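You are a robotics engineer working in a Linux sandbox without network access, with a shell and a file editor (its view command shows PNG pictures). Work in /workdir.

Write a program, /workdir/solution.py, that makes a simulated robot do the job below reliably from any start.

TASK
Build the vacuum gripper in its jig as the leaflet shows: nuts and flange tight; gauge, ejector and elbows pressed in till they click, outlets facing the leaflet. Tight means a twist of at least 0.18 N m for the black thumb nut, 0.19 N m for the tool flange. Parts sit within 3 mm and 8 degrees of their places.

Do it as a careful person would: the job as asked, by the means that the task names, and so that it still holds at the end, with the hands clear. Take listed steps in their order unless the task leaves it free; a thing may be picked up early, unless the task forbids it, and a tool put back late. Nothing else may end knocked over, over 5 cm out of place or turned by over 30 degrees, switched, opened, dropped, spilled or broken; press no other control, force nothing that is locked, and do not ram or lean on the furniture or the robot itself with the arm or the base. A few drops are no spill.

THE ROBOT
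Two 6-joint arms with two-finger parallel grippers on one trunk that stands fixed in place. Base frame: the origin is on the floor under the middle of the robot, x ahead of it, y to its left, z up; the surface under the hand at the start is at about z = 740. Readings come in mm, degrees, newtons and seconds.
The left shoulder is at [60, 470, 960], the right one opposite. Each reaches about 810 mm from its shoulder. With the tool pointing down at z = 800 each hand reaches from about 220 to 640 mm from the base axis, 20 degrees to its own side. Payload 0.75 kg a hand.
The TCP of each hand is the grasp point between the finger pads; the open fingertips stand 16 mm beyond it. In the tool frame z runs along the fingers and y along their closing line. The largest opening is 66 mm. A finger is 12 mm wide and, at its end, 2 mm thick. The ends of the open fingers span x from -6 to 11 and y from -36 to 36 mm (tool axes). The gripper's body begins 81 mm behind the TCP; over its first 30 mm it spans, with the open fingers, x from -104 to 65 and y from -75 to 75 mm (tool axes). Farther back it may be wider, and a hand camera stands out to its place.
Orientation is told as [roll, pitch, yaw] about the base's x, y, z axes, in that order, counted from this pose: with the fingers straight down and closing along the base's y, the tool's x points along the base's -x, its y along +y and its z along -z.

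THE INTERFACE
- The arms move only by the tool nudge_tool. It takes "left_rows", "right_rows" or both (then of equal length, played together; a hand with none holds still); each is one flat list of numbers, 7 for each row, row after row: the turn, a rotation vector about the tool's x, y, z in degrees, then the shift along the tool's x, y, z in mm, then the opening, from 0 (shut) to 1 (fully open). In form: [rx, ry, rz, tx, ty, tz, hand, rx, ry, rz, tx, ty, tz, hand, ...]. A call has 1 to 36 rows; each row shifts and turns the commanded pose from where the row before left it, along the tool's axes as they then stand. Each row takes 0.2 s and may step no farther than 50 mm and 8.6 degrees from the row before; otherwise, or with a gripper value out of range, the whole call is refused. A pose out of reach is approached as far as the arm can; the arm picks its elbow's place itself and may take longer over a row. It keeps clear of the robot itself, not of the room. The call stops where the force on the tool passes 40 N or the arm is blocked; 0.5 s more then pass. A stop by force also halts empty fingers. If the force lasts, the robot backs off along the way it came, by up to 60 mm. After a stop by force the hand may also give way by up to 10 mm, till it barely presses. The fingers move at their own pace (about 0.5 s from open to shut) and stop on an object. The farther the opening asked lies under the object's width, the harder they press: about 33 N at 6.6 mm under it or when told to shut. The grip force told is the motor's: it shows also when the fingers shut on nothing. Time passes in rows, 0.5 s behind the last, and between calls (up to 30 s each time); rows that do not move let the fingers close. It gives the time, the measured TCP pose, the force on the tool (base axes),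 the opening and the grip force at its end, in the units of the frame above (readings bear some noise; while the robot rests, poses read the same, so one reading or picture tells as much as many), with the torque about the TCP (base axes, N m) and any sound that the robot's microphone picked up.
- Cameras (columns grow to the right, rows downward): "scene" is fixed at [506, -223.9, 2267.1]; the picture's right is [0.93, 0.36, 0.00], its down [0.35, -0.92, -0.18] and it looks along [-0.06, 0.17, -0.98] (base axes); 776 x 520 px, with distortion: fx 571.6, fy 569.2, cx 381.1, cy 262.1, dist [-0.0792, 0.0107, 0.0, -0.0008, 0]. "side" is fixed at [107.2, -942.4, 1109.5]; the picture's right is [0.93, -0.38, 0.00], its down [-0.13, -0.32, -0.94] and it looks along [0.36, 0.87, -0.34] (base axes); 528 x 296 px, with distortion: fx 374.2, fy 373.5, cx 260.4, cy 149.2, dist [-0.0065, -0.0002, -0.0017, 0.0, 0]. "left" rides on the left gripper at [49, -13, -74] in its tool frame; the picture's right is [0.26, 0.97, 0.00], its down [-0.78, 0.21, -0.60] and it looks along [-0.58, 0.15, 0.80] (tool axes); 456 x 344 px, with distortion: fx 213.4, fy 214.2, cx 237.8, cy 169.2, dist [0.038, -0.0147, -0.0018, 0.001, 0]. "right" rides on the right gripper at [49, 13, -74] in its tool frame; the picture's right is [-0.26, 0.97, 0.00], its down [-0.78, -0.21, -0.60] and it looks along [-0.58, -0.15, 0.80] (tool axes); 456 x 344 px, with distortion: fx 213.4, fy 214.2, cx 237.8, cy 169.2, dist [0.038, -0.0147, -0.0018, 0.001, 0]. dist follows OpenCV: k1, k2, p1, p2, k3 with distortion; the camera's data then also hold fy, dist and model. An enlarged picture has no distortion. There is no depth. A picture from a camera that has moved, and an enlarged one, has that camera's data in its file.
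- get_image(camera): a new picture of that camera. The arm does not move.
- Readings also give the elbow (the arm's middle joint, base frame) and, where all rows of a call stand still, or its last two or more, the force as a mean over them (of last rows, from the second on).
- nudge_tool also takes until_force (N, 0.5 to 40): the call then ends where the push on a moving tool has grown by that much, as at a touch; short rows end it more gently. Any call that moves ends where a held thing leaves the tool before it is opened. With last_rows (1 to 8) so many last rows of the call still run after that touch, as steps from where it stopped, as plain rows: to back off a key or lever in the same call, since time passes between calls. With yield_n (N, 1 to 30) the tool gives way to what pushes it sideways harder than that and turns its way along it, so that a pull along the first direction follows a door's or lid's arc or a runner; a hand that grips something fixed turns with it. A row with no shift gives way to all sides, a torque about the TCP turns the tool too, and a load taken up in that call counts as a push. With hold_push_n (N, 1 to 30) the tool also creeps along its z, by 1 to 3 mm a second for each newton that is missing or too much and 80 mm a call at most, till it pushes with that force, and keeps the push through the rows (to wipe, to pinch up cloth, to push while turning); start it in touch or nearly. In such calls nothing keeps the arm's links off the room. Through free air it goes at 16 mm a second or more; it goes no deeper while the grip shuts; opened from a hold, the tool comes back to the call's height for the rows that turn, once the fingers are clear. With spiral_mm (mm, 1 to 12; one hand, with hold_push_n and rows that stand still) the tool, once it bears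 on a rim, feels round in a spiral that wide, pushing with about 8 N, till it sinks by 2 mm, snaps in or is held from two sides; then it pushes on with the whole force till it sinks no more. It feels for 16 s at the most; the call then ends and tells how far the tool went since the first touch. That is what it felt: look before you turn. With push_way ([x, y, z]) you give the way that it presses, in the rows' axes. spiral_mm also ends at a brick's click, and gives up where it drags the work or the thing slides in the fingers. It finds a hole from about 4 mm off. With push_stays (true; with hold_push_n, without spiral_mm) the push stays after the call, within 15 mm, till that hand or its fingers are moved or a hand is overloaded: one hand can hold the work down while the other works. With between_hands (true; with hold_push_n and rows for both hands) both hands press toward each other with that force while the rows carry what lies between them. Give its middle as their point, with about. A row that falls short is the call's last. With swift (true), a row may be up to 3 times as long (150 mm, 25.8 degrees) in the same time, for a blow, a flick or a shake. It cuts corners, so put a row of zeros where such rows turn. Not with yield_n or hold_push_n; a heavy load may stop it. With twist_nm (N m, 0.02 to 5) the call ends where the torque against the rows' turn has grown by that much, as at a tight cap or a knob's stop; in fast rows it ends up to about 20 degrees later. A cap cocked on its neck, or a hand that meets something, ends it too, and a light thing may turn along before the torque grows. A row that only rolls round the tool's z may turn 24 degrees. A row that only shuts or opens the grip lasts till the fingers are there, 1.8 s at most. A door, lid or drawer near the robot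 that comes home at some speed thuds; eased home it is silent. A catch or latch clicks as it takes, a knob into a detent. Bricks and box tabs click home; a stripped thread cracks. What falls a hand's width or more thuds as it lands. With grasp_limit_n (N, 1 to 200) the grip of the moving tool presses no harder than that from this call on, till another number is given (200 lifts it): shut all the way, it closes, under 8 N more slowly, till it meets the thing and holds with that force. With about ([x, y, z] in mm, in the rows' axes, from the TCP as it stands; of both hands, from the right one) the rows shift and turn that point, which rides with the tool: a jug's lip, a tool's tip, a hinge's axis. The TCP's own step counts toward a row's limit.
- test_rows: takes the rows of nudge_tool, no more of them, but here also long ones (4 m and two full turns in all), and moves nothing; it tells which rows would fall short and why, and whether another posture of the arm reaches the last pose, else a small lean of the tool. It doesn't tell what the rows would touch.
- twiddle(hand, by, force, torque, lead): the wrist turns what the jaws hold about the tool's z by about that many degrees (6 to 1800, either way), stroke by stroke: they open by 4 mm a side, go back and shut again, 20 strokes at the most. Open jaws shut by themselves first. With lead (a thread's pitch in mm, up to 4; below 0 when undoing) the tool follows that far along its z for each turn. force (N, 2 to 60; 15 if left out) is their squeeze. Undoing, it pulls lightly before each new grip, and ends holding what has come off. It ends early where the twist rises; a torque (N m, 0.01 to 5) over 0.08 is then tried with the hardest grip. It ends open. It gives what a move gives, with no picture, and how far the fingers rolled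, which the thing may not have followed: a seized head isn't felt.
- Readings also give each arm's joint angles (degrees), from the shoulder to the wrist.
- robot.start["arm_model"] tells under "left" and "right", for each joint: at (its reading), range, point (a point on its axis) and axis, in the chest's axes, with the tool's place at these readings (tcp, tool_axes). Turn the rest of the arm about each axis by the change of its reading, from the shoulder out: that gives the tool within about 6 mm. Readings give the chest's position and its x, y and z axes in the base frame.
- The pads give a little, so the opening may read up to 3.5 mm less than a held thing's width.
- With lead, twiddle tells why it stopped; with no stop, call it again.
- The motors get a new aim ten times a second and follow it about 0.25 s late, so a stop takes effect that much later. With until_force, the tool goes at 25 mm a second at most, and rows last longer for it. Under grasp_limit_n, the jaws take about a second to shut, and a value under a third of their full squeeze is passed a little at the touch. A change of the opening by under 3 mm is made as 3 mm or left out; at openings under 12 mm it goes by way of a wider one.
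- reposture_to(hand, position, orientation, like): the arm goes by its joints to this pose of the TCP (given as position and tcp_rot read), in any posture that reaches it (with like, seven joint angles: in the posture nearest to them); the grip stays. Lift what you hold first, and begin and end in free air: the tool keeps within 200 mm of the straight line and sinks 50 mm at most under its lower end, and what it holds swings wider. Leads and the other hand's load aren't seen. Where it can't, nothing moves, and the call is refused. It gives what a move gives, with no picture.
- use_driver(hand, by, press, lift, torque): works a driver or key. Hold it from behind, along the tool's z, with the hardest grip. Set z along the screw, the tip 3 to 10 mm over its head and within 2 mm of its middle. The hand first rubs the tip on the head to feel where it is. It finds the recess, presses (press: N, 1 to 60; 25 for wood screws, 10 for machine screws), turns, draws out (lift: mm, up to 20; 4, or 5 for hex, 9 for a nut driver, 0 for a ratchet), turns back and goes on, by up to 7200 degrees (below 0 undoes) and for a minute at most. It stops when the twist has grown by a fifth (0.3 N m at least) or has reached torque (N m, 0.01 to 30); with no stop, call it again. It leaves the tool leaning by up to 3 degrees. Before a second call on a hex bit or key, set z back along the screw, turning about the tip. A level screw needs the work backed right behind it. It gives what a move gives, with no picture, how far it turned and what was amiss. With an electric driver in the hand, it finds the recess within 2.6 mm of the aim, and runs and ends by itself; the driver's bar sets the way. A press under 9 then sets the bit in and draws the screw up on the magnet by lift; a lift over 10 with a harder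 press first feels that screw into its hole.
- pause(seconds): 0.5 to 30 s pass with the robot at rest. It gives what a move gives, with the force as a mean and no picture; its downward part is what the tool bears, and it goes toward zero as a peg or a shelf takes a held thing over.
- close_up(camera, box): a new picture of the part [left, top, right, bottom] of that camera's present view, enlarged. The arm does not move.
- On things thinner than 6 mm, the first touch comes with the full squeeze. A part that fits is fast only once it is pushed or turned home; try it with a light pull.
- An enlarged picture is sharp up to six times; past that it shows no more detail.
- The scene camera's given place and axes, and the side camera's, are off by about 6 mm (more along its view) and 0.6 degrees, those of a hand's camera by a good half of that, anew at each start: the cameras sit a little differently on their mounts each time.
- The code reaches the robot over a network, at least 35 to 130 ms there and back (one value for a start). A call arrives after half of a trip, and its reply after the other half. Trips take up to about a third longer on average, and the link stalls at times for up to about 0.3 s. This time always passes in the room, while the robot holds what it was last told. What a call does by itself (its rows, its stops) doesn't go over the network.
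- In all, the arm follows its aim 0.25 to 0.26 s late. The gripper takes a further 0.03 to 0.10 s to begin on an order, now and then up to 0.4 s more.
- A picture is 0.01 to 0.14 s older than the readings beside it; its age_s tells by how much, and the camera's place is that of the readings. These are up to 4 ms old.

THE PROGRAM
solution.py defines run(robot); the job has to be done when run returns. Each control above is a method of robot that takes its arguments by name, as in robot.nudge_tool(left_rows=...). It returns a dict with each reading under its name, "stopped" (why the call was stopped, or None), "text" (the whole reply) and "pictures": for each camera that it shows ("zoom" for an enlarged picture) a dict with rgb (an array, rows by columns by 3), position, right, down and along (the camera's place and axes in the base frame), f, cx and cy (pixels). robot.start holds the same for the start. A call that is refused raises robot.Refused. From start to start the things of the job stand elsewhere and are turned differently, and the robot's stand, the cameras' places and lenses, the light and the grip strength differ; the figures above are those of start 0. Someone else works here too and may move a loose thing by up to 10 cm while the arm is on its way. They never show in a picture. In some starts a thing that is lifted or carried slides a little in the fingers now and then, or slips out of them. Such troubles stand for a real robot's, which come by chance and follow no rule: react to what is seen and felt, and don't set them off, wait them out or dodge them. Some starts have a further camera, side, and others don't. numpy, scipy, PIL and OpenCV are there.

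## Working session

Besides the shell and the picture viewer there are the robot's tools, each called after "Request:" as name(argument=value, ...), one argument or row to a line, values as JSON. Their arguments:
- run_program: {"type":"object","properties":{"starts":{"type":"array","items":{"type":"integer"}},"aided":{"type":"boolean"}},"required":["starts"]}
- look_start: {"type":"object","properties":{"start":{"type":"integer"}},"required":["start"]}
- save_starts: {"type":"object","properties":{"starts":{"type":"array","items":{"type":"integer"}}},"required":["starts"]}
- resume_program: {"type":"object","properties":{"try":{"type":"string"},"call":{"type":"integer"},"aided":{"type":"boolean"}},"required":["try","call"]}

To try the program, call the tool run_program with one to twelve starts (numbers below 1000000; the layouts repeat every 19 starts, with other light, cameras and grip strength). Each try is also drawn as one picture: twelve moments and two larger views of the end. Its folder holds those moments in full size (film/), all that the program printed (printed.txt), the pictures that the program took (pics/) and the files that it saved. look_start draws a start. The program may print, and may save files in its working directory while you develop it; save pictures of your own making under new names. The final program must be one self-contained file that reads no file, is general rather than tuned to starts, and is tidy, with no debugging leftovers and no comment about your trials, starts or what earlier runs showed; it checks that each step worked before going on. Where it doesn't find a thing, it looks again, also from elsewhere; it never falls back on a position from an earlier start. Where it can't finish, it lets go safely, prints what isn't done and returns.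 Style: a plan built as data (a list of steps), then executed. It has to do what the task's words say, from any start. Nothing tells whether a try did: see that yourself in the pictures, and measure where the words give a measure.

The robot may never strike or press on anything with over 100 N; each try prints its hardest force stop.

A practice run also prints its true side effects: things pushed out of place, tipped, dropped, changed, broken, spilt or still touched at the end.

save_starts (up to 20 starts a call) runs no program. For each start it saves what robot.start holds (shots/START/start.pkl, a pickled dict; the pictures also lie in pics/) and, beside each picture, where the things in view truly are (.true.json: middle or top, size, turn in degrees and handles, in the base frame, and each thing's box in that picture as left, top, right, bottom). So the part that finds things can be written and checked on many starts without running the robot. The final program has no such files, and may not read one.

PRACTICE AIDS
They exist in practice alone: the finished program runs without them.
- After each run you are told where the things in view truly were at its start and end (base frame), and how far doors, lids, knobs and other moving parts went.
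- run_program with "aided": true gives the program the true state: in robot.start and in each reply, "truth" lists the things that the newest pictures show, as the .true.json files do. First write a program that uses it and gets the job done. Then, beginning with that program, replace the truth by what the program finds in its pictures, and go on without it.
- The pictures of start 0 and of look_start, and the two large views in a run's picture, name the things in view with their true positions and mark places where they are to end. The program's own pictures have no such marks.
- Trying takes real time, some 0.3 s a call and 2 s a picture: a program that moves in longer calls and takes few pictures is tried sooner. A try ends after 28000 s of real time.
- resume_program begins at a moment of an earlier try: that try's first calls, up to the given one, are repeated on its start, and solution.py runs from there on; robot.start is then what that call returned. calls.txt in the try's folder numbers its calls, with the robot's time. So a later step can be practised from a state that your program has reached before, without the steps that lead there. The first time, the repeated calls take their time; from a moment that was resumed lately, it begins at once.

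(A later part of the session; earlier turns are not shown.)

```bash
cd /workdir; cat src/i_builder.py
```

```text
# ---------------------------------------------------------------------------- handling the parts

PROBES = 24
SPOTS = np.array(list(itertools.product(np.arange(-4, 4.1, 0.4), repeat=2)))


def likeliest_spot(catches, closing):
    """How far a hole most likely is from where it was seen, after a part has caught at these offsets from there.

    The hole is hardly where the part caught, but near to where it caught lower than elsewhere. The part finds
    the hole from farther off across the fingers' closing line, about which it can swing, than along that line.
    """
    odds = (1 + norm(SPOTS) ** 2 / 16) ** -3
    for catch in catches:
        off = carry(turn('z', -heading(closing)), np.c_[SPOTS - catch[:2], np.zeros(len(SPOTS))])
        odds *= 1 - 0.75 * np.exp(-norm(off / (1.1, 2.2, 1)) ** 2)
        if catch[2] < max(other[2] for other in catches) - 0.6:
            odds *= 0.1 + np.exp(-(norm(off) / 2.4) ** 4)
    return SPOTS[odds.argmax()]


class Builder(Router):
    """Carries out the steps of the plan."""

    def __init__(self, robot):
        super().__init__(robot)
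        self.attempt = self.awaited = None

    def opening_for(self, hands, grasp, part):
        """The widest opening for a grasp that keeps the fingers clear of everything else."""
        gaps = {spare: clearance(*Arm.balls(hands, grasp.opening(spare)), self.besides(part), 8.0) for spare in (14, 10, 7)}
        return grasp.opening(max(gaps, key=lambda spare: min(gaps[spare], spare / 2)))

    def reach_for(self, part, hop, search):
        """Brings the open hand over a part and measures that."""
        arm, grasp, part.T = hop.arm, hop.grasp, hop.start
        goal = part.T @ grasp.hand
        self.use(arm)
        self.attempt = arm, goal
        opening = self.opening_for(approach(goal, 45), grasp, part)
        arm.travel(arm.joints_for(goal @ shift(z=-HOVER)), self.things, opening)
        self.measure(arm, part, search)

    def take(self, part, arm, grasp):
        """Shuts the fingers on a part that has just been measured."""
        goal = part.T @ grasp.hand
        depth = carry(part.T, part.shape.corners)[:, 2].max() - carry(goal, TIP)[2]
        over = shift(z=np.clip(depth + 4, 8, 22)) @ goal
        arm.move(arm.straight(over))
        arm.settle(over, across=1.0, along=3)
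        arm.lower(goal, TIP, 3.0)
        arm.settle(goal, across=1.3, along=2.0, angle=2.0, tries=3)
        if norm(arm.miss(goal, TIP)[:3]) > 5:
            raise Trouble(f'the fingers did not get round the {part.kind}')
        arm.grip(0)
        held = inverse(arm.hand) @ part.T
        arm.load, arm.loaded_at = part.at(shift(y=-(held @ grasp.hand)[1, 3]) @ held), arm.hand
        self.things.remove(part)

    def let_go(self, arm, grasp, T):
        """Opens the fingers and backs off from the held part, which is left at T."""
        part, arm.load = arm.load.at(T), None
        self.things.append(part)
        arm.relax()
        arm.grip(self.opening_for(approach(arm.hand, 15), grasp, part))
        arm.move(arm.straight(arm.hand @ shift(z=-HOVER)))
        return part

    def bring(self, arm, grasp, goal, height):
        """Carries the held part to that height over its goal and measures it again in the fingers."""
        self.attempt = arm, goal @ inverse(arm.load.T)
        arm.travel(arm.joints_for(shift(z=height + 14) @ goal @ inverse(arm.load.T)), self.things)
        self.inspect(arm, grasp)
        over = shift(z=height) @ goal @ inverse(arm.load.T)
        arm.move(arm.straight(over))
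        arm.settle(over, arm.load.T[:3, 3], across=1.2, along=3)

    def set_down(self, arm, grasp, place):
        arm.lower(shift(z=-5) @ place @ inverse(arm.load.T), arm.load.T[:3, 3], 2.0, 5.0)
        part = self.let_go(arm, grasp, place)
        if part.kind == 'flange' and tilt(place) > 80:
            part.T = bedded(part, [])

    def insert(self, arm, grasp, place):
        """Lowers the held part till it sits loosely in its place. Where it catches, it eases off and tries round about.

        A nut that slides past the start of its thread is upside down and goes back to the bench.
        """
        kind, seat = arm.load.kind, SEATS[arm.load.kind]
        self.awaited = arm.load.at(shift(z=-seat.fall) @ place)
        left = min(seat.entry - seat.loose - seat.fall, (arm.hand @ arm.load.T - place)[2, 3])
        beyond, seen, catches = 0.0 if seat.fall else 7.5, self.locate(arm, place), []
        for each in self.arms:
            each.clicked = False
        for _ in range(PROBES):
            spot = likeliest_spot(catches, arm.hand[:, 1])
            hand, point = shift(*spot) @ seen @ inverse(arm.load.T), arm.load.T[:3, 3]
            arm.settle(shift(z=left + 4) @ hand, point, across=0.7, along=2.5)
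            height = arm.lower(shift(z=-beyond) @ hand, point, 1.5 if seat.entry < 20 else 2.5) - beyond
            if kind == 'nut' and height < -4.5:
                self.awaited, arm.load.T = None, arm.load.T @ FLIPS[kind]
                return self.put_away(arm)
            if height < 3:
                self.awaited = self.let_go(arm, grasp, self.awaited.T)
                self.confirm(arm, self.awaited)
                self.awaited = None
                return
            catch = (arm.hand @ arm.load.T - seen)[:3, 3]
            catch[:2] = (catch[:2] + spot) / 2
            catches = [other for other in catches if abs(other[2] - catch[2]) < 5] + [catch]
            left = max(other[2] for other in catches)
            arm.relax()
            arm.move(arm.straight(shift(z=5) @ arm.hand, 6))
            self.inspect(arm, grasp)
        arm.move(arm.straight(shift(z=seat.entry - left) @ arm.hand, 6))
        raise Trouble(f'the {kind} does not go in')

    def transfer(self, part, hop):
        """Takes a part one hop further, unless it lies the other way round than was thought.

        One that has already entered its place is only led further in.
        """
        arm, seat = hop.arm, SEATS[part.kind]
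        self.reach_for(part, hop, 16)
        if part.T[:3, 2] @ hop.start[:3, 2] < 0:
            return
        self.take(part, arm, hop.grasp)
        inserting = hop.last or on_the_bar(hop.end)
        if not (inserting and coincide(part.kind, hop.end, hop.start, seat.entry)):
            arm.move(arm.straight(shift(z=40) @ arm.hand))
            self.inspect(arm, hop.grasp)
            self.bring(arm, hop.grasp, hop.end, seat.entry - seat.loose - seat.fall + 9 if inserting else 10)
        (self.insert if inserting else self.set_down)(arm, hop.grasp, hop.end)

    def pull(self, bar, hop):
        """Slides the bar along the bench by one end."""
        arm = hop.arm
        self.reach_for(bar, hop, 16)
        self.take(bar, arm, hop.grasp)
        way = hop.end @ inverse(hop.start)
        arm.move(arm.straight(shift(z=4) @ arm.hand))
        arm.move(arm.straight(way @ arm.hand))
        self.set_down(arm, hop.grasp, way @ bar.T)

    def move_aside(self, part):
        """Takes a part to a free place from which it gets to its own; tells whether that could be done."""
        step = [step for step in PLACINGS if step.kind == part.kind][-1]
        hops = self.route([part], step, aside=True)[2]
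        if hops:
            self.transfer(part, hops[0])
        return bool(hops)

    def put_away(self, arm):
        """Sets the held part down by touch, on a free place of the bench or else where it was taken."""
        step = [step for step in PLACINGS if step.kind == arm.load.kind][-1]
        held = Grasp(inverse(arm.load.T), arm.width + 1.4)
        arm.move(arm.straight(shift(z=30) @ arm.hand))
        place = cheapest_place(self.relays(arm.load.at(arm.hand @ arm.load.T), step, self.things, [held]), self.arms.index(arm))
        place = arm.loaded_at @ arm.load.T if place is None else place
        arm.travel(arm.joints_for(shift(z=30) @ place @ held.hand), self.things)
        self.set_down(arm, held, place)

    def free_hands(self):
        for arm in self.arms:
            if arm.opening == 0:
                arm.relax()
                if arm.load and arm.width > 3:
                    self.put_away(arm)
                else:
                    arm.load = None
                    arm.grip(min(arm.width + 12, OPEN))

    def look_for(self, part):
        """Looks from close by whether a part has got into the work after all; if so, it is kept as it is seen."""
        self.things = self.besides(part)
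        hop = self.hold_for(part)
        self.use(hop.arm)
        hop.arm.travel(hop.arm.joints_for(hop.start @ hop.grasp.hand @ shift(z=-HOVER)), self.things, OPEN)
        seen = self.examine(hop.arm, part, np.arange(0, SEATS[part.kind].entry, 6))
        if seen is not None:
            self.things.append(part.at(seen))

    def recover(self):
        """Frees the hands and finds out anew where things are."""
        attempt, awaited, self.attempt, self.awaited = self.attempt, self.awaited, None, None
        if attempt:
            attempt[0].mishaps.append(attempt[1])
        self.free_hands()
        if awaited:
            self.look_for(awaited)
        self.survey()

    # ------------------------------------------------------------------------ the actions of the plan

    def look_round(self, _):
        self.survey()
        for arm in self.arms:
            self.calibrate(arm)

    def stand_back(self, _):
        self.free_hands()
        self.use(None)

    def make_room(self, _):
        """Moves away the parts that lie on the jig or would be hard to take once the work stands in it."""
        for part in self.loose():
            step = [step for step in PLACINGS if step.kind == part.kind][-1]
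            gap = gap_between(part, [self.jig], 90.0)
            if part.kind in ('plunger', 'bar') or gap >= 90:
                continue
            if gap < 2 or self.route([part], step, self.bench_at(step, part))[0] > self.route([part], step, aside=True)[0] + 0.5:
                self.move_aside(part)

    def place(self, step):
        home, moved = shift(z=SEATS[step.kind].loose) @ self.goal(step), []
        for _ in range(10):
            parts = self.loose(step.kind)
            for part in parts:
                if coincide(step.kind, home, part.T):
                    part.T, self.placed[step] = home, part
                    return
            parts = parts or self.search(step.kind)
            cost, part, hops = self.route(parts, step)
            sliding, pulls = self.slide(part, step) if step.kind == 'bar' and cost > HOP_COST else (np.inf, [])
            if sliding < cost:
                self.pull(part, pulls[0])
            elif not hops:
                wanted = parts + (self.lanes() if step.kind == 'bar' else [])
                neighbours = [other for other in self.loose() if other not in parts + moved and gap_between(other, wanted, 60.0) < 60]
                neighbours.sort(key=lambda other: gap_between(other, wanted, 60.0))
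                if not any(self.move_aside(other) for other in neighbours if other.kind != 'bar'):
                    raise Trouble(f'no hand can take the {step.kind} to its place')
                moved.append(self.things[-1])
            else:
                self.transfer(part, hops[0])
        raise Trouble(f'the {step.kind} was handed on too often')

    def press(self, step):
        key = Step('place', step.kind, step.y)
        part, goal = self.placed[key], self.goal(step)
        hop = self.hold_for(part)
        arm, grasp = hop.arm, hop.grasp
        self.reach_for(part, hop, 5)
        self.take(part, arm, grasp)
        try:
            self.inspect(arm, grasp)
            held, point = arm.hand @ arm.load.T, arm.load.T[:3, 3]
            facing = pose((hop.start if is_round(part) else goal)[:3, :3], held[:3, 3])
            arm.settle(facing @ inverse(arm.load.T), point, across=1.5, along=3, angle=1.5, tries=3)
            arm.press(point)
        finally:
            self.placed[key] = self.let_go(arm, grasp, goal)
        if not any(each.clicked for each in self.arms):
            raise Trouble(f'the {step.kind} did not click')
        self.confirm(arm, self.placed[key])

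    def stroke(self, arm, grasp, part, most_strain):
        """The yaws, from first to last, of the longest clockwise stroke that an arm can give a part in a grasp."""
        yaws = np.arange(-360, 361, 5.0)
        hands = shift(*part.T[:3, 3]) @ turn('z', yaws) @ grasp.hand
        postures = arm.joints_for(shift(z=8) @ hands)
        good = np.maximum(strain(postures), strain(arm.joints_for(shift(z=-10) @ hands))) < most_strain
        things = [thing for thing in self.things if norm(thing.T[:2, 3] - part.T[:2, 3]) > 10 and thing.kind != 'bar']
        for k in np.flatnonzero(good):
            good[k] = arm.room(hands[k:k + 1], grasp.opening(12), things, limit=5.0) > 2
        best, first = (0, 0), 0
        for k in range(len(yaws)):
            if not good[k]:
                first = k + 1
            elif k and abs(postures[k] - postures[k - 1]).max() > 25:
                first = k
            best = max(best, (k - first, first))
        return yaws[best[1] + best[0]], yaws[best[1]]

    def way_to_turn(self, part):
        """The best arm and grasp for turning a part, a posture to look at it from and the yaws of the stroke."""
        options = []
        for arm, grasp, most_strain in itertools.product(self.arms, GRASPS[part.kind], (0.45, 1.0)):
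            lean = 180 - tilt(grasp.hand)
            first, last = self.stroke(arm, grasp, part, most_strain) if lean < 46 else (0, 0)
            for yaw in sorted(np.arange(last, first, 10), key=lambda yaw: abs(yaw - (first + last) / 2)):
                hover = arm.joints_for(shift(*part.T[:3, 3]) @ turn('z', yaw) @ grasp.hand @ shift(z=-HOVER))
                if strain(hover) < 2 and first - last >= 30:
                    merit = min(first - last, 200) - 2 * lean + 40 * (lean < 1) - 250 * most_strain
                    options.append((merit, arm, grasp, hover, (first, last)))
                    break
        if not options:
            raise Trouble(f'no hand can turn the {part.kind}')
        return max(options, key=lambda option: option[0])[1:]

    def tighten(self, step):
        part, goal = self.placed[Step('place', step.kind, step.y)], self.goal(step)
        arm, grasp, hover, yaws = self.way_to_turn(part)
        self.use(arm)
        arm.travel(hover, self.things, grasp.opening(12))
        seat = self.locate(arm, goal)
        screwing = Screwing(arm, grasp, seat, part.T[2, 3] - goal[2, 3], PITCH[step.kind])
        try:
            screwing.run(*yaws)
        finally:
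            part.T = shift(z=screwing.rise) @ goal
        arm.travel(hover, self.things)
        if self.locate(arm, goal)[2, 3] > seat[2, 3] + 4:
            raise Trouble('the work has risen out of the jig')
        if min(screwing.rise, screwing.rise + self.confirm(arm, part)) > 2.5:
            raise Trouble(f'the {step.kind} is not home')
        part.T = goal


class Screwing:
    """Turns a part, which stands rise over its seat, home and tight, stroke by stroke."""

    def __init__(self, arm, grasp, seat, rise, pitch):
        self.arm, self.grasp, self.seat, self.pitch = arm, grasp, seat, pitch
        self.centre = carry(inverse(grasp.hand), [0, 0, carry(grasp.hand, TIP)[2]])
        self.upright = grasp.hand[2, 2] < -0.999
        self.pace = 7.5 if self.upright else 5.0
        self.yaw, self.to_go, self.wary_steps = 0.0, 360 * rise / pitch, 0
        self.free_twists, self.gains = [0.12], [0.0]

    @property
    def rise(self):
        return max(self.to_go, 0) * self.pitch / 360

    def hand_at(self, yaw, lift=0.0):
        return shift(*self.seat[:3, 3] + (self.rise + lift) * UP) @ turn('z', yaw) @ self.grasp.hand

    def read_yaw(self, near):
        self.yaw = near + wrap(heading((self.arm.hand @ inverse(self.grasp.hand))[:, 0]) - near)

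    def swing(self, end, rows=None, **options):
        """Turns the hand about the part's axis; tells whether it was stopped.

        An upright hand turns by its last joint alone. A leaning one bears down on the part, so as not to lift it.
        """
        arm, start, holding = self.arm, self.yaw, self.arm.opening == 0
        yaws = np.linspace(start, end, int(abs(end - start) / self.pace) + 2)[1:]
        if self.upright:
            stopped = arm.follow([arm.q + [0, 0, 0, 0, 0, start - yaw] for yaw in yaws][:rows], **options)
        else:
            lift = -arm.miss(self.hand_at(start), self.centre)[2] if holding else 5.0
            path = arm.eased(arm.joints_for(np.array([self.hand_at(yaw, lift) for yaw in yaws])))[:rows]
            stopped = arm.bear_along(path, 4.0, **options) if holding else arm.follow(path)
        self.read_yaw((start + end) / 2)
        self.to_go -= (start - self.yaw) * holding
        return stopped

    def check_grip(self):
        if abs(self.arm.width + 1.4 - self.grasp.width) > 4.5:
            raise Trouble('the fingers do not hold what they are to turn')

    def take_hold(self, yaw):
        self.swing(yaw)
        self.arm.excess = np.zeros(6)
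        self.arm.lower(self.hand_at(yaw, 0.5), self.centre, 3.0)
        self.arm.settle(self.hand_at(yaw), self.centre, across=1.0, along=1.7, angle=2.0, tries=10)
        self.arm.grip(0)
        self.check_grip()
        self.read_yaw(yaw)

    def feels_tight(self):
        """Reads the twist's gain over free running, which is mostly the wrist's own friction.

        The part is tight once that is well over what is asked, or has kept somewhat over it.
        """
        gain = self.arm.moment[2] - max(np.median(self.free_twists), 0.11)
        self.gains.append(gain)
        if gain < 0.11:
            self.free_twists.append(self.arm.moment[2])
        else:
            self.wary_steps = 10
        return np.mean(self.gains[-2:]) > 0.27 or sum(gain > 0.22 for gain in self.gains) > 9

    def turn_on(self, last):
        """Turns the held part on to the last yaw, by small steps near its seat or where it resists; tells whether it got tight."""
        for _ in range(120):
            if self.yaw < last + 4:
                break
            if self.to_go > 80 and self.wary_steps <= 0:
                stopped = self.swing(max(last, self.yaw - self.to_go + 60), ROWS_AT_ONCE, twist_nm=0.12)
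            else:
                stopped = self.swing(self.yaw - (3 if self.gains[-1] > 0.11 else 4.5))
            self.wary_steps = 3 if stopped else self.wary_steps - 1
            self.check_grip()
            if not stopped and self.feels_tight():
                return True
        return False

    def run(self, first, last):
        arm = self.arm
        self.read_yaw((first + last) / 2)
        arm.move(arm.straight(self.hand_at(self.yaw, 12)))
        arm.settle(self.hand_at(self.yaw, 9), self.centre, across=1.5, along=3)
        for _ in range(int((self.to_go + 900) / (first - last)) + 2):
            self.take_hold(first)
            tight = self.turn_on(last)
            if tight or not self.upright:
                arm.relax()
            arm.grip(self.grasp.opening(12))
            if tight:
                return arm.move(arm.straight(arm.hand @ shift(z=-30)))
        raise Trouble('it does not get tight')
```

```bash
cd /workdir; cat src/e_arm.py
```

```text
# ---------------------------------------------------------------------------- the arms

UPPER_ARM, FOREARM, TOOL = 305.8, 300.0, 200.0
JOINT_RANGE = np.array([[-100, -60, 17, -115, 14, -165], [100, 80, 150, 115, 121, 165]])
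PLAY = np.array([0.28, 0.8, 0.25, 0.08, 0.05, 0.2])
SAG = np.array([0.0, 0.5, 0.3, 0.0, 0.3, 0.0])
STIFFNESS = np.array([43.0, 265.0, 227.0, 10.4, 37.0, 10.4])  # N m for each radian
OPEN = 66.0
ROWS_AT_ONCE = 32


def forward(q):
    """The tool's pose from the shoulder; q may be a stack of joint angles."""
    q = np.moveaxis(q, -1, 0)
    return (turn('z', q[0]) @ turn('y', q[1]) @ shift(z=UPPER_ARM) @ turn('y', q[2]) @ shift(z=FOREARM)
            @ turn('z', q[3]) @ turn('y', q[4]) @ turn('z', q[5]) @ shift(z=TOOL))


def backward(T):
    """The joint angles for a pose from the shoulder. Out of reach, the elbow angle is negative."""
    x, y, z = np.moveaxis(T[..., :3, 3] - TOOL * T[..., :3, 2], -1, 0)
    cosine = (x * x + y * y + z * z - UPPER_ARM ** 2 - FOREARM ** 2) / (2 * UPPER_ARM * FOREARM)
    elbow = np.arccos(np.clip(cosine, -1, 1))
    shoulder = np.arctan2(np.hypot(x, y), z) - np.arctan2(FOREARM * np.sin(elbow), UPPER_ARM + FOREARM * np.cos(elbow))
    swing, shoulder, elbow = np.degrees([np.arctan2(y, x), shoulder, elbow])
    M = turn('y', -shoulder - elbow) @ turn('z', -swing) @ T
    wrist = np.degrees([np.arctan2(M[..., 1, 2], M[..., 0, 2]), np.arccos(np.clip(M[..., 2, 2], -1, 1)),
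                        np.arctan2(M[..., 2, 1], -M[..., 2, 0])])
    return np.stack([swing, shoulder, np.where(cosine > 1, -90.0, elbow), *wrist], -1)


def strain(q):
    """Zero for an easy posture, growing toward the joints' limits and infinite beyond them."""
    room = np.minimum(q - JOINT_RANGE[0], JOINT_RANGE[1] - q)
    cost = (np.clip(1 - room / np.array([15, 5, 28, 40, 18, 30]), 0, 1) ** 2).sum(-1)
    return np.where(room.min(-1) < 0, np.inf, cost)


class Arm:
    """One arm. Its joints have offsets, found by calibration, and play, taken up by leading the command."""

    def __init__(self, robot, side):
        self.robot, self.side, self.sign = robot, side, 1 if side == 'left' else -1
        self.shoulder = np.add(robot.start['arm_model'][side]['point'][1], robot.start['chest position']) - BENCH
        self.clicked = False
        self.read(robot.start)
        self.lens = View.of(robot.start['pictures'][side])
        self.errors, self.sightings = np.zeros(17), []
        self.told_mount = inverse(self.hand) @ self.lens.T
        self.bench_colour = np.array(BEIGE)
        self.lead, self.excess, self.opening = np.zeros(6), np.zeros(6), OPEN
        self.load, self.loaded_at, self.mishaps = None, None, []

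    def read(self, reply):
        self.reply = reply
        rotation = Rotation.from_euler('xyz', reply[f'{self.side}_tcp_rot'], degrees=True).as_matrix()
        self.q = backward(pose(rotation, reply[f'{self.side}_position'] - BENCH - self.shoulder) @ DOWN)
        self.width, self.force, self.moment = (reply[f'{self.side}_{name}'] for name in ('width', 'force', 'moment'))
        self.clicked |= any('snap' in line or 'click' in line for line in reply['text'].splitlines() if 'heard' in line)

    def place_of(self, q, errors=None):
        """Where the hand truly is at these joint readings."""
        errors = self.errors if errors is None else errors
        return shift(*self.shoulder + errors[6:9]) @ forward(q + errors[:6] + self.droop(q, errors))

    def joints_for(self, T):
        q = backward(shift(*-self.shoulder - self.errors[6:9]) @ T) - self.errors[:6]
        return q - self.droop(q, self.errors)

    @staticmethod
    def droop(q, errors):
        """The bend of shoulder and elbow under the arm's own weight."""
        upper, fore = np.sin(np.radians(q[..., 1])), np.sin(np.radians(q[..., 1] + q[..., 2]))
        return np.stack([0 * upper, errors[15] * (upper + 0.6 * fore), errors[16] * fore, *[0 * upper] * 3], -1)

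    @property
    def hand(self):
        return self.place_of(self.q)

    @property
    def mount(self):
        return self.told_mount @ from_twist(self.errors[9:15])

    # ------------------------------------------------------------------------ moving

    @staticmethod
    def rows_for(commands, opening):
        """The rows between these commanded joint angles; a step that is too long for one row is split."""
        poses, rows = forward(np.array(commands) - SAG), []
        for step in inverse(poses[:-1]) @ poses[1:]:
            twist = to_twist(step)
            count = int(max(norm(twist[:3]) / 49.0, norm(twist[3:]) / 8.5)) + 1
            for k in range(count):
                part = to_twist(inverse(from_twist(twist * k / count)) @ from_twist(twist * (k + 1) / count))
                rows += [*part[3:], *part[:3], np.clip(opening / OPEN, 0, 1)]
        return [float(value) for value in rows]

    def send(self, commands, **options):
        self.read(self.robot.nudge_tool(**{f'{self.side}_rows': self.rows_for(commands, self.opening)}, **options))
        self.lead = commands[-1] - self.q

    def check_reach(self, path):
        if min(q[2] for q in path) < min(self.q[2], 4):
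            raise Trouble('out of reach')

    def follow(self, path, opening=None, **options):
        """Plays a list of joint readings, one to a row; tells whether it was stopped.

        What the joints fall short of, beyond their play, adds up in excess.
        """
        self.check_reach(path)
        self.opening = self.opening if opening is None else opening
        for first in range(0, len(path), ROWS_AT_ONCE):
            before, at, lead, way = self.q, self.q, self.lead, np.zeros(6)
            commands = [at + lead]
            for q in path[first:first + ROWS_AT_ONCE]:
                moving = abs(q - at) > 0.03
                way = np.where(moving, np.sign(q - at), way)
                lead = np.where(moving, way * np.maximum(way * lead, 0.7 * PLAY), lead)
                at = np.where(moving, q, at)
                commands.append(q + lead)
            self.send(commands, **options)
            went = (way != 0) & (abs(self.q - before) > 0.15)
            lead = np.where(went, way * PLAY, np.clip(self.lead, -2 * PLAY, 2 * PLAY))
            self.lead, self.excess = lead, self.excess + self.lead - lead
            if self.reply['stopped']:
                self.excess = np.zeros(6)
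                return True
        return False

    def bearing(self, point, push):
        """By how much the command has to lead for a point of the hand to push down with that force."""
        return -np.degrees(np.degrees(self.slopes(point)[2]) * push / 1000 / STIFFNESS)

    def bear_along(self, path, push, **options):
        """Follows a short path, pushing down on what is held; nothing adds up. Tells whether it was stopped."""
        self.check_reach(path)
        leads = PLAY * np.tanh(np.diff([self.q, *path], axis=0) / 0.05) + self.bearing(TIP, push)
        self.send([self.q + self.lead + self.excess, *(path + leads)], **options)
        self.lead, self.excess = SAG if self.reply['stopped'] else self.lead, np.zeros(6)
        return bool(self.reply['stopped'])

    def eased(self, path):
        """The path with more rows where a stretched elbow moves, as its friction then reads as a large force."""
        pairs = zip([self.q, *path], path)
        return [q for a, b in pairs for q in np.linspace(a, b, int(abs(b[2] - a[2]) / max(a[2] / 31, 0.9) ** 3) + 2)[1:]]

    def move(self, path, opening=None):
        """Follows a path through free air."""
        stopped = self.follow(self.eased(path), opening)
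        self.excess = np.zeros(6)
        if stopped:
            raise Trouble('the hand met something')

    def relax(self):
        """Takes back the push that has built up against something."""
        self.send(np.linspace(self.q + self.lead + self.excess, self.q, 4))
        self.lead, self.excess = np.zeros(6), np.zeros(6)

    def grip(self, opening):
        self.follow([self.q], opening)

    def spaced(self, start, goal, pace=32.0):
        """Rows for a move by the joints."""
        trail = forward(np.linspace(start, goal, 9))
        steps = np.array([to_twist(step) for step in inverse(trail[:-1]) @ trail[1:]])
        count = 8 * max(norm(steps[:, :3]).max() / pace, norm(steps[:, 3:]).max() / 5.5)
        return list(np.linspace(start, goal, int(count) + 2)[1:])

    def straight(self, goal, pace=12.0):
        """Rows for a straight move of the hand."""
        start = self.hand
        step = to_twist(inverse(start) @ goal)
        count = int(max(norm(step[:3]) / pace, norm(step[3:]) / 5.0)) + 1
        return self.joints_for(np.array([between(start, goal, (k + 1) / count) for k in range(count)]))

    def miss(self, goal, point):
        hand = self.hand
        return np.r_[carry(goal, point) - carry(hand, point), to_twist(goal @ inverse(hand))[3:]]

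    def slopes(self, point):
        """How a point of the hand shifts, and the hand turns, for each degree of each joint."""
        return np.array([self.miss(T, point) for T in self.place_of(self.q + 0.1 * np.eye(6))]).T / 0.1

    def correction(self, goal, point, weights):
        """Joint readings that bring a point of the hand to its goal, sparing joints that would have to reverse."""
        slopes, wanted = self.slopes(point) * weights[:, None], self.miss(goal, point) * weights
        damping = np.full(6, 0.02)
        for _ in range(3):
            change = np.linalg.solve(slopes.T @ slopes + np.diag(damping), slopes.T @ wanted)
            slack = np.maximum(0.7 * PLAY - np.sign(change) * self.lead, 0)
            damping = np.maximum(damping, 0.05 * slack / (abs(change) + 0.02) * (slopes ** 2).sum(0) * (slack > abs(change)))
        return self.q + change

    def settle(self, goal, point=TIP, across=0.8, along=1.5, angle=1.2, tries=5):
        """Corrects until the point is within these bounds of its goal; tells whether it got there."""
        weights = 1 / np.array([across, across, along, angle, angle, angle])
        for attempt in range(tries + 1):
            miss = self.miss(goal, point) * weights
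            if max(norm(miss[:2]), abs(miss[2]), norm(miss[3:])) < 1:
                return True
            if attempt < tries:
                self.follow(self.spaced(self.q, self.q + 0.8 * (self.correction(goal, point, weights) - self.q), 12.0))
        return False

    def lower(self, goal, point, pace=1.5, patience=6.0):
        """Lowers a point of the hand step by step, steering it over its goal, till it is there or sinks no more.

        Gives the height that is left.
        """
        weights, idle = 1 / np.array([0.5, 0.5, 1.0, 1.5, 1.5, 1.5]), 0.0
        height = lowest = -self.miss(goal, point)[2]
        while height > 0.4 and idle < (3 if self.force[2] > 9 else patience if self.force[2] > 5.5 else 3 * patience):
            step = min(pace, height + 0.5)
            aim = shift(z=height - step) @ between(shift(z=-height) @ self.hand, goal, 0.7)
            if self.follow(self.spaced(self.q, self.correction(aim, point, weights), 12.0)):
                break
            height = -self.miss(goal, point)[2]
            lowest, idle = (height, 0.0) if height < lowest - 0.7 else (lowest, idle + step)
        return height

    def press(self, point, most=34.0, step=2.0):
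        """Pushes a point of the hand straight down, harder and harder, till something clicks."""
        start, weights = self.hand, 1 / np.array([0.5, 0.5, 1.0, 1.5, 1.5, 1.5])
        self.lead, self.excess = self.lead + self.excess, np.zeros(6)
        for _ in range(int(1.6 * most / step)):
            slopes, miss = self.slopes(point), self.miss(start, point) * [1, 1, 0, 1, 1, 1]
            back = np.linalg.lstsq(slopes * weights[:, None], miss * weights, rcond=1e-3)[0]
            self.send([self.q + self.lead, self.q + self.lead + self.bearing(point, step) + back])
            if self.reply['stopped']:
                self.lead = np.zeros(6)
            if self.clicked or self.reply['stopped'] or self.force[2] > most or norm(miss[:2]) > 5:
                break
        self.relax()

    # ------------------------------------------------------------------------ keeping clear

    @staticmethod
    def balls(hands, width, load=None):
        balls = gripper_balls(round(width))
        if load is not None:
            points = carry(load.T, load.shape.skin)
            balls = np.vstack([balls, np.c_[points, np.ones(len(points))]])
        centres = np.concatenate([carry(T, balls[:, :3]) for T in hands])
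        return centres, np.tile(balls[:, 3], len(hands))

    def room(self, hands, width, things, load=None, limit=60.0):
        centres, radii = self.balls(hands, width, load)
        return clearance(centres, radii, things, min(limit, (centres[:, 2] - radii).min()))

    def body_room(self, postures, width):
        """The gap to the robot's body: the true one or the one that its controller reckons with, whichever is less."""
        hands = np.concatenate([shift(*-self.errors[6:9]) @ self.place_of(postures), self.place_of(postures - SAG, np.zeros(17))])
        hands = hands[hands[:, 0, 3] < 400]
        return clearance(*self.balls(hands, width), [BODY], 30.0) if len(hands) else 30.0

    def raised(self, q, height, radius=590.0):
        """The posture with hand and load that high at least and the wrist drawn in to that distance at most."""
        T = self.place_of(q)
        T[2, 3] += max(0.0, height - self.balls([T], OPEN, self.load)[0][:, 2].min())
        wrist = T[:3, 3] - TOOL * T[:3, 2] - self.shoulder
        span = np.sqrt(max(radius ** 2 - wrist[2] ** 2, 1e4))
        T[:2, 3] -= wrist[:2] * max(0.0, 1 - span / norm(wrist[:2]))
        return self.joints_for(T).clip(*JOINT_RANGE)

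    def travel(self, goal, things, opening=None):
        """Goes to a posture through free air, by the lowest way that keeps well clear, and slowly with the arm stretched."""
        if strain(goal) == np.inf:
            raise Trouble('out of reach')
        width, ends = max(self.width, opening or 0), np.array([self.q, goal])
        ends_room, ends_body = self.room(self.place_of(ends), width, things, self.load, 25.0), self.body_room(ends, width)
        routes = [[self.raised(self.q, *way), self.raised(goal, *way), goal]
                  for way in ((110, 590), (160, 590), (210, 580), (160, 480), (240, 480), (280, 420))]
        if norm(self.place_of(goal)[:3, 3] - self.hand[:3, 3]) < 90:
            routes.insert(0, [goal])
        options = []
        for route in routes:
            legs = [(a, b) for a, b in zip([self.q] + route, route) if abs(a - b).max() > 0.05] or [(goal, goal)]
            trail = np.array([q for a, b in legs for q in self.spaced(a, b, 14.0)])
            hands = self.place_of(trail)
            apart = np.minimum(norm(hands[:, :3, 3] - self.hand[:3, 3]), norm(hands[:, :3, 3] - hands[-1, :3, 3]))
            needs = np.minimum(ends_room - 4 + 0.25 * apart, 30.0).round(-1).clip(ends_room - 4)
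            rooms = {need: self.room(hands[needs == need], width, things, self.load) for need in set(needs)}
            off_body = self.body_room(trail, width) - min(ends_body, 20.0) + 2
            if min(rooms.values()) > min(ends_room - 10, 10) and off_body > -8:
                options.append((min(off_body, *(room - need for need, room in rooms.items())), legs))
                if options[-1][0] >= 0:
                    break
        if not options:
            raise Trouble('no clear way')
        legs = max(options, key=lambda option: option[0])[1]
        self.move([q for a, b in legs for q in self.spaced(a, b, 32.0 if min(a[2], b[2]) > 40 else 15.0)], opening)

    def tucked(self, swing):
        return self.joints_for(shift(*self.shoulder[:2]) @ turn('z', swing) @ shift(360, 0, 280) @ DOWN)

    def park(self):
        """Swings the arm out to its side, clear of the other arm and of the scene camera's view."""
        if self.sign * self.q[0] < 80:
            way = [self.q, self.raised(self.q, 170), self.tucked(self.q[0]), self.tucked(88 * self.sign)]
            self.move([q for a, b in zip(way, way[1:]) for q in self.spaced(a, b, 38.0)])

    def wake(self):
        if self.sign * self.q[0] > 40:
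            self.move(self.spaced(self.q, self.tucked(10 * self.sign), 42.0))

    # ------------------------------------------------------------------------ seeing

    def look(self, things, points=None):
        """A picture of the hand camera, enlarged round the points if any, placed by the calibration."""
        if points is None:
            picture = self.robot.get_image(camera=self.side)['pictures'][self.side]
        else:
            self.lens.T = self.hand @ self.mount
            pixels, size = self.lens.project(points).reshape(-1, 2), self.lens.size
            half = np.clip((np.ptp(pixels, axis=0) / size).max() * 0.55 + 0.03, 0.17, 0.5) * size
            middle = np.clip((pixels.min(0) + pixels.max(0)) / 2, half, size - half)
            window = [float(value) for value in (*(middle - half), *(middle + half))]
            picture = self.robot.close_up(camera=self.side, box=window)['pictures']['zoom']
        view = View.of(picture)
        view.T, view.q, view.width = self.hand @ self.mount, self.q, self.width
        pixels = np.stack(np.meshgrid(*(np.linspace(5, n - 5, 30) for n in view.size)), -1).reshape(-1, 2)
        spots = view.on_plane(pixels)
        bare = cast(view.eye, view.rays(pixels), things)[2] < 0
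        bare &= (abs(spots[:, 0] - 520) < 270) & (abs(spots[:, 1]) < 620)
        if bare.sum() > 25:
            colours = view.sample(pixels[bare], view.rgb)
            self.bench_colour = np.median(colours[colours.sum(1) >= np.percentile(colours.sum(1), 35)], 0)
        view.balance(self.bench_colour)
        return view

    # ------------------------------------------------------------------------ calibrating

    def viewpoints(self, jig, things, count):
        """Postures, as different as can be, from which the hand camera sees much of the jig."""
        random = np.random.default_rng(0).uniform(-1, 1, (6, 1500))
        aims = jig.T[:3, 3] + [-70, 110 * self.sign, 200] + random[:3].T * [130, 230, 45]
        hands = turn('z', 95 * random[3] - 40 * self.sign) @ turn('y', 28 * random[4]) @ turn('x', 25 * random[5]) @ DOWN
        hands[:, :3, 3] = aims
        marks = carry(jig.T, [(0, y, 20) for y in range(-180, 181, 30)])
        choices = []
        for hand, q in zip(hands, self.joints_for(hands)):
            self.lens.T = hand @ self.mount
            pixels = self.lens.project(marks)
            seen = self.lens.holds(pixels, 25) & (pixels[:, 1] < 110 + 1.4 * np.maximum(70 - abs(pixels[:, 0] - 240), 0))
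            if seen.sum() >= 6 and strain(q) < 0.7 and hand[0, 3] > 270 and self.room([hand], OPEN, things, limit=70) >= 60:
                choices.append((seen.sum() * self.lens.scale(marks[seen].mean(0)), q))
        if len(choices) < count:
            raise Trouble('no view of the jig')
        pool = np.array([q for _, q in sorted(choices, key=lambda item: -item[0])])
        chosen = [pool[0]]
        while len(chosen) < count:
            apart = norm((pool[:, None] - chosen) / [12, 20, 25, 25, 25, 60]).min(1)
            chosen.append(pool[apart.argmax()])
        ordered = [chosen.pop(0)]
        while chosen:
            ordered.append(chosen.pop(int(norm(np.array(chosen) - ordered[-1]).argmin())))
        return ordered

    def sight(self, view, jig, things):
        """Adds the camera's pose as the jig shows it, and fits the arm's errors to all such sightings."""
        unsure = len(self.sightings) < 3
        view.T = self.place_of(view.q) @ self.mount
        others = things + [fingers(self.place_of(view.q), view.width)]
        fits = []
        for roll in (0, -3, 3, -6, 6) if unsure else (0,):
            guess = jig.at(view.T @ turn('z', roll) @ inverse(view.T) @ jig.T)
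            fit = track([view], guess, others, (15, 15, 15, 5, 5, 3), view.T, search=60 if unsure else 25, reach=7)
            fits.append(track([view], jig.at(fit.T), others, (9, 9, 9, 3, 3, 3), view.T, reach=3))
        fit = max(fits, key=lambda fit: fit.share * fit.count)
        if fit.share > 0.55 and fit.count > 60:
            self.learn(view.q, jig.T @ inverse(fit.T) @ view.T, fit, 0.3, 0.05)
        return fit

    def sight_fingers(self, views):
        """Adds the camera's place on the hand as the fingertips show it."""
        hand, width = self.hand, views[0].width
        for view in views:
            view.T = hand @ self.mount
        fit = track(views, fingers(hand, width, 0, 1), [fingers(hand, width, 1)], (3, 3, 3, 0.4, 0.4, 0.4), views[0].T, reach=4)
        if fit.share > 0.5:
            self.learn(None, inverse(fit.T) @ views[0].T, fit, 0.15, 0.1)
        return fit

    def learn(self, q, seen, fit, blur, turn_blur):
        """Fits the arm's errors to all sightings: joint offsets, shoulder place, camera mount and droop."""
        covariance = inverse(fit.information + 1e-4 * np.eye(6)) + np.diag([blur] * 3 + [turn_blur] * 3) ** 2
        self.sightings.append((q, seen, np.linalg.cholesky(inverse(covariance)).T))
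        usual = np.array([2.5] * 6 + [12, 12, 6] + [4, 4, 6, 0.45, 0.45, 0.45] + [0.4, 0.4])

        def misfit(errors):
            mount = self.told_mount @ from_twist(errors[9:15])
            return np.concatenate([root @ to_twist(inverse(mount if q is None else self.place_of(q, errors) @ mount) @ seen)
                                   for q, seen, root in self.sightings] + [errors / usual])

        self.errors = least_squares(misfit, self.errors, loss='soft_l1', f_scale=2.0, x_scale=usual).x
```

```bash
cd /workdir; cat src/g_cell.py src/j_run.py; grep -n "as_seen\|LYING_FLANGE\|STEEL" src/*.py
```

```text
# ---------------------------------------------------------------------------- the plan

@dataclass(frozen=True)
class Step:
    """What to do with which kind of part, and where along the jig."""
    action: str
    kind: str = ''
    y: float = 0.0

    def __str__(self):
        return f'{self.action} the {self.kind} at {self.y:+.0f} mm' if self.kind else self.action.replace('_', ' ')


@dataclass(frozen=True)
class Seat:
    """The height of a part's place, how far over that the part enters it and sits loosely, and how far it is let fall."""
    height: float
    entry: float
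    loose: float = 0.0
    fall: float = 0.0


SEATS = {'plunger': Seat(8, 27), 'spring': Seat(36, 69, 0, 15), 'bar': Seat(68, 37), 'nut': Seat(88, 17, 9),
         'flange': Seat(76, 12, 5), 'gauge': Seat(76, 12, 1), 'ejector': Seat(76, 12, 1), 'elbow': Seat(76, 12, 1)}
PITCH = {'nut': 1.5, 'flange': 1.25}
INNER_FIRST = (-45, 45, -135, 135)
PLAN = [
    Step('look_round'), Step('make_room'),
    *(Step('place', 'plunger', y) for y in INNER_FIRST),
    *(Step('place', 'spring', y) for y in INNER_FIRST),
    Step('place', 'bar'),
    *(Step(action, 'nut', y) for y in INNER_FIRST for action in ('place', 'tighten')),
    Step('place', 'flange'), Step('tighten', 'flange'),
    *(Step(action, kind, y) for kind, y in (('gauge', 90), ('ejector', -90), ('elbow', 177), ('elbow', -177))
      for action in ('place', 'press')),
    Step('stand_back'),
]
PLACINGS = [step for step in PLAN if step.action == 'place']


# ---------------------------------------------------------------------------- knowing the bench

# But for a stem or a collar, these parts look the same upside down.
FLIPS = {kind: shift(z=z) @ turn('x', 180) @ shift(z=-z) for kind, z in (('ejector', 26), ('nut', 8))}


def coincide(kind, A, B, height=4.5):
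    """Whether two poses of a part are the same, as far as the cameras can tell."""
    off = to_twist(inverse(A) @ B)
    return norm(off[:2]) < 4 and abs(off[2]) < height and norm(np.r_[off[3:5], wrap(off[5], 360 / FOLDS[kind])]) < 9


class Cell:
    """The two arms and what is known about the things on the bench."""

    def __init__(self, robot):
        self.robot = robot
        self.arms = [Arm(robot, 'left'), Arm(robot, 'right')]
        self.jig, self.bench, self.near_edge = None, None, AREA[0][0]
        self.things, self.placed = [], {}

    def besides(self, *things):
        return [thing for thing in self.things if thing not in things]

    def loose(self, *kinds):
        return [thing for thing in self.besides(*self.placed.values()) if thing.kind in (kinds or COUNTS)]

    def goal(self, step):
        return self.jig.T @ shift(0, step.y, SEATS[step.kind].height)

    def foreseen(self, steps):
        """The parts of these steps, in their places."""
        return [self.placed.get(step) or Thing(step.kind, SHAPES[step.kind], self.goal(step)) for step in steps]

    def use(self, arm):
        """Gets this arm ready and the others out of the way."""
        for other in self.arms:
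            if other is not arm:
                other.park()
        if arm:
            arm.wake()

    def in_the_work(self, part):
        """Whether a part stands in a nest, on a rod or in a port."""
        x, y, z = carry(inverse(self.jig.T), part.T[:3, 3])
        over_place = any(step.kind == part.kind and np.hypot(x, y - step.y) < 8 for step in PLACINGS)
        return on_the_bar(part.T) or (over_place and z > 6 and tilt(part.T) < 15)

    def survey(self):
        """Maps the bench with the scene camera."""
        self.use(None)
        view = scan(self.robot)
        survey = Survey(view)
        self.jig = self.jig or find_large(view, 'jig', (-3, 0, 3), [])[0]
        kept = [*self.placed.values(), *filter(self.in_the_work, self.loose())]
        for thing in (self.jig, *kept):
            survey.accept(thing, 7)
        holder = find_large(view, 'holder', range(-12, 13, 4), survey.things)[0]
        survey.accept(holder, 7)
        wanted = {kind: count - sum(part.kind == kind for part in kept) for kind, count in COUNTS.items()}
        if wanted.pop('bar'):
            survey.accept(find_bar(view, survey.things)[0], 7)
        survey.accept(survey.find_leaflet(), 15)
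        self.things, self.bench = survey.things, survey.bench
        self.near_edge = AREA[0][1] - 2 * GRAIN * np.flatnonzero(self.bench.any(1))[-1]
        for part in survey.find_parts(wanted):
            self.bed(part, view)

    def bed(self, part, view):
        """Corrects the pose of a part that lies on the jig or the holder, wholly or in part."""
        plates = [thing for thing in self.things if thing.kind in ('jig', 'holder')]
        for _ in range(2 if gap_between(part, plates, 1.0) < -0.5 else 0):
            part.T = bedded(part, plates)
            part.T = track([view], part, self.besides(part), (2, 2, 0.01, 2, 2, 5)).T

    def search(self, kind):
        """Looks for a part that the scene camera misses with the hand cameras, from several places."""
        for arm, swing, roll in itertools.product(self.arms, (-60, -25, 15), (0, -110, 110)):
            self.use(arm)
            arm.travel(arm.tucked(swing * arm.sign) + [0, 0, 0, 0, 0, roll], self.things, OPEN)
            whole = arm.look(self.scenery(arm), [(x, y, 0) for x in AREA[0] for y in AREA[1]])
            view = stitch([blanked(whole, [fingers(arm.hand, arm.width), BODY])])
            view.balance(arm.bench_colour)
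            survey = Survey(view, np.maximum.accumulate(self.bench))
            for thing in self.things:
                survey.accept(thing, 9)
            for part in survey.find_parts({kind: 1}):
                self.things.append(part)
                self.bed(part, view)
                return [part]
        raise Trouble(f'no {kind} was found')

    def calibrate(self, arm):
        self.use(arm)
        views = []
        for q in arm.viewpoints(self.jig, self.things, 10):
            arm.travel(q, self.things, OPEN)
            views.append(arm.look(self.scenery(arm)))
            arm.sight(views[-1], self.jig, self.besides(self.jig))
        arm.sight_fingers(views)

    def scenery(self, arm, *without):
        held = [arm.load.at(arm.hand @ arm.load.T)] if arm.load else []
        return [*self.besides(*without), *held, fingers(arm.hand, arm.width)]

    def measure(self, arm, part, search):
        """Measures a part at rest with the hand camera. It may be propped up on something."""
        margins = np.array([-search, search])[:, None, None] * [1, 1, 0]
        view, others = arm.look(self.scenery(arm), carry(part.T, part.shape.corners) + margins), self.scenery(arm, part)
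        yaw, tip = 0.01 if is_round(part) else 8, 0.4 if tilt(part.T) < 3 else 3
        fit = track([view], part, others, (search / 2, search / 2, 0.7, tip, tip, yaw), search=search)
        if part.kind == 'ejector':
            flipped = track([view], part.at(fit.T @ FLIPS['ejector']), others, (2, 2, 0.7, tip, tip, 3))
            fit = flipped if flipped.share > fit.share + 0.1 else fit
        if fit.share < 0.75:
            propped = track([view], part.at(fit.T), others, (5, 5, 4, 10, 10, yaw), reach=4)
            fit = propped if propped.share > fit.share + 0.12 else fit
        if fit.share < 0.45:
            self.things.remove(part)
            raise Trouble(f'the {part.kind} is not where it was')
        part.T = fit.T

    def inspect(self, arm, grasp):
        """Measures the part in the fingers."""
        if abs(arm.width + 1.4 - grasp.width) > 4.5:
            raise Trouble(f'the {arm.load.kind} is not held as planned')
        part = arm.load.at(arm.hand @ arm.load.T)
        view = arm.look(self.scenery(arm), carry(part.T, part.shape.corners))
        others, frame = [*self.things, fingers(arm.hand, arm.width)], arm.hand @ shift(*TIP)
        usual = 1.2, 0.5, 1.0, 3.0 if part.kind == 'bar' else 1.0, 1.5, 1.0
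        fit = track([view], part, others, usual, frame)
        if fit.share < 0.75:
            slid = track([view], part, others, (5, 0.7, 5, 3, 10, 3), frame, search=10, reach=4)
            slid = track([view], part.at(slid.T), others, usual, frame)
            fit = slid if slid.share > fit.share + 0.1 else fit
        if fit.share < 0.35:
            raise Trouble(f'the {part.kind} has moved in the fingers')
        arm.load.T = inverse(arm.hand) @ fit.T

    def locate(self, arm, goal):
        """A place in the jig or on the bar as this arm sees it from here, which takes out what its calibration left."""
        placed = list(self.placed.values())
        hosts = placed[8:] if len(placed) > 8 else [self.jig, *placed[:4]]
        work = Thing('work', Shape(*(solid.moved(thing.T) for thing in hosts for solid in thing.shape.solids)), np.eye(4))
        view = arm.look(self.scenery(arm))
        fit = track([view], work, self.scenery(arm, *hosts), (2.5, 2.5, 1.5, 0.5, 0.5, 0.5), shift(*goal[:3, 3]), reach=4)
        if fit.count > 40 and fit.share < 0.3:
            raise Trouble('the work does not stand in the jig')
        return fit.T @ goal if fit.share > 0.45 else goal

    def examine(self, arm, part, heights=(0,)):
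        """The pose of a part that is thought to be in the work, maybe by these heights higher; None if it is not there."""
        goal = self.locate(arm, part.T)
        guesses = [part.at(shift(z=height) @ goal) for height in heights]
        view = arm.look(self.scenery(arm), np.vstack([carry(guess.T, part.shape.corners) for guess in guesses]))
        others, spread = self.scenery(arm, part), (1, 1, 3, 1.5, 1.5, 0.01 if is_round(part) else 5)
        fits = [track([view], guess, others, spread, guess.T, reach=3) for guess in guesses]
        fit = max(fits, key=lambda fit: fit.share * (1.15 if fit is fits[0] else 1))
        return part.T @ inverse(goal) @ fit.T if fit.share > 0.45 else None

    def confirm(self, arm, part):
        """Looks whether a part sits where it is thought to; gives how far it is over that."""
        seen = self.examine(arm, part)
        if seen is None or not coincide(part.kind, part.T, seen, 6.0):
            raise Trouble(f'the {part.kind} does not sit in its place')
        return seen[2, 3] - part.T[2, 3]
# ---------------------------------------------------------------------------- the job

TRIES = 8


def perform(builder, step):
    """Carries out a step; after trouble it frees the hands, looks again and tries anew. Tells whether it got done."""
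    for attempt in range(TRIES):
        try:
            if attempt:
                builder.recover()
            getattr(builder, step.action)(step)
            return True
        except (Trouble, builder.robot.Refused, ValueError, LookupError, cv2.error) as trouble:
            print(f'{step}: {trouble}')
    return False


def work(builder, steps):
    for index, step in enumerate(steps):
        if not perform(builder, step):
            print('Not done:', '; '.join(str(step) for step in steps[index:] if step.kind))
            perform(builder, Step('stand_back'))
            return
    print('The vacuum gripper is built.')


def run(robot):
    work(Builder(robot), PLAN)
src/b_shapes.py:5:METAL, STEEL = (225, 225, 222), (172, 171, 168)
src/b_shapes.py:125:LYING_FLANGE = Shape(*stem(GREY), drum(26, (12, 40), STEEL), drum(49.4, (40, 52), STEEL), spot(49.4, 52, BEIGE))
src/b_shapes.py:128:def as_seen(thing):
src/b_shapes.py:130:    return Thing('flange', LYING_FLANGE, thing.T) if thing.kind == 'flange' and abs(thing.T[2, 2]) < 0.7 else thing
src/c_vision.py:106:    thing = as_seen(thing)
src/d_survey.py:105:PALETTE = {BEIGE: 0.0, BLACK: 0.45, DARK: 0.3, GREY: 0.3, LIGHT: 0.2, WHITE: 0.2, METAL: 0.2, STEEL: 0.3,
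src/d_survey.py:149:        solids = as_seen(thing).shape.solids
```

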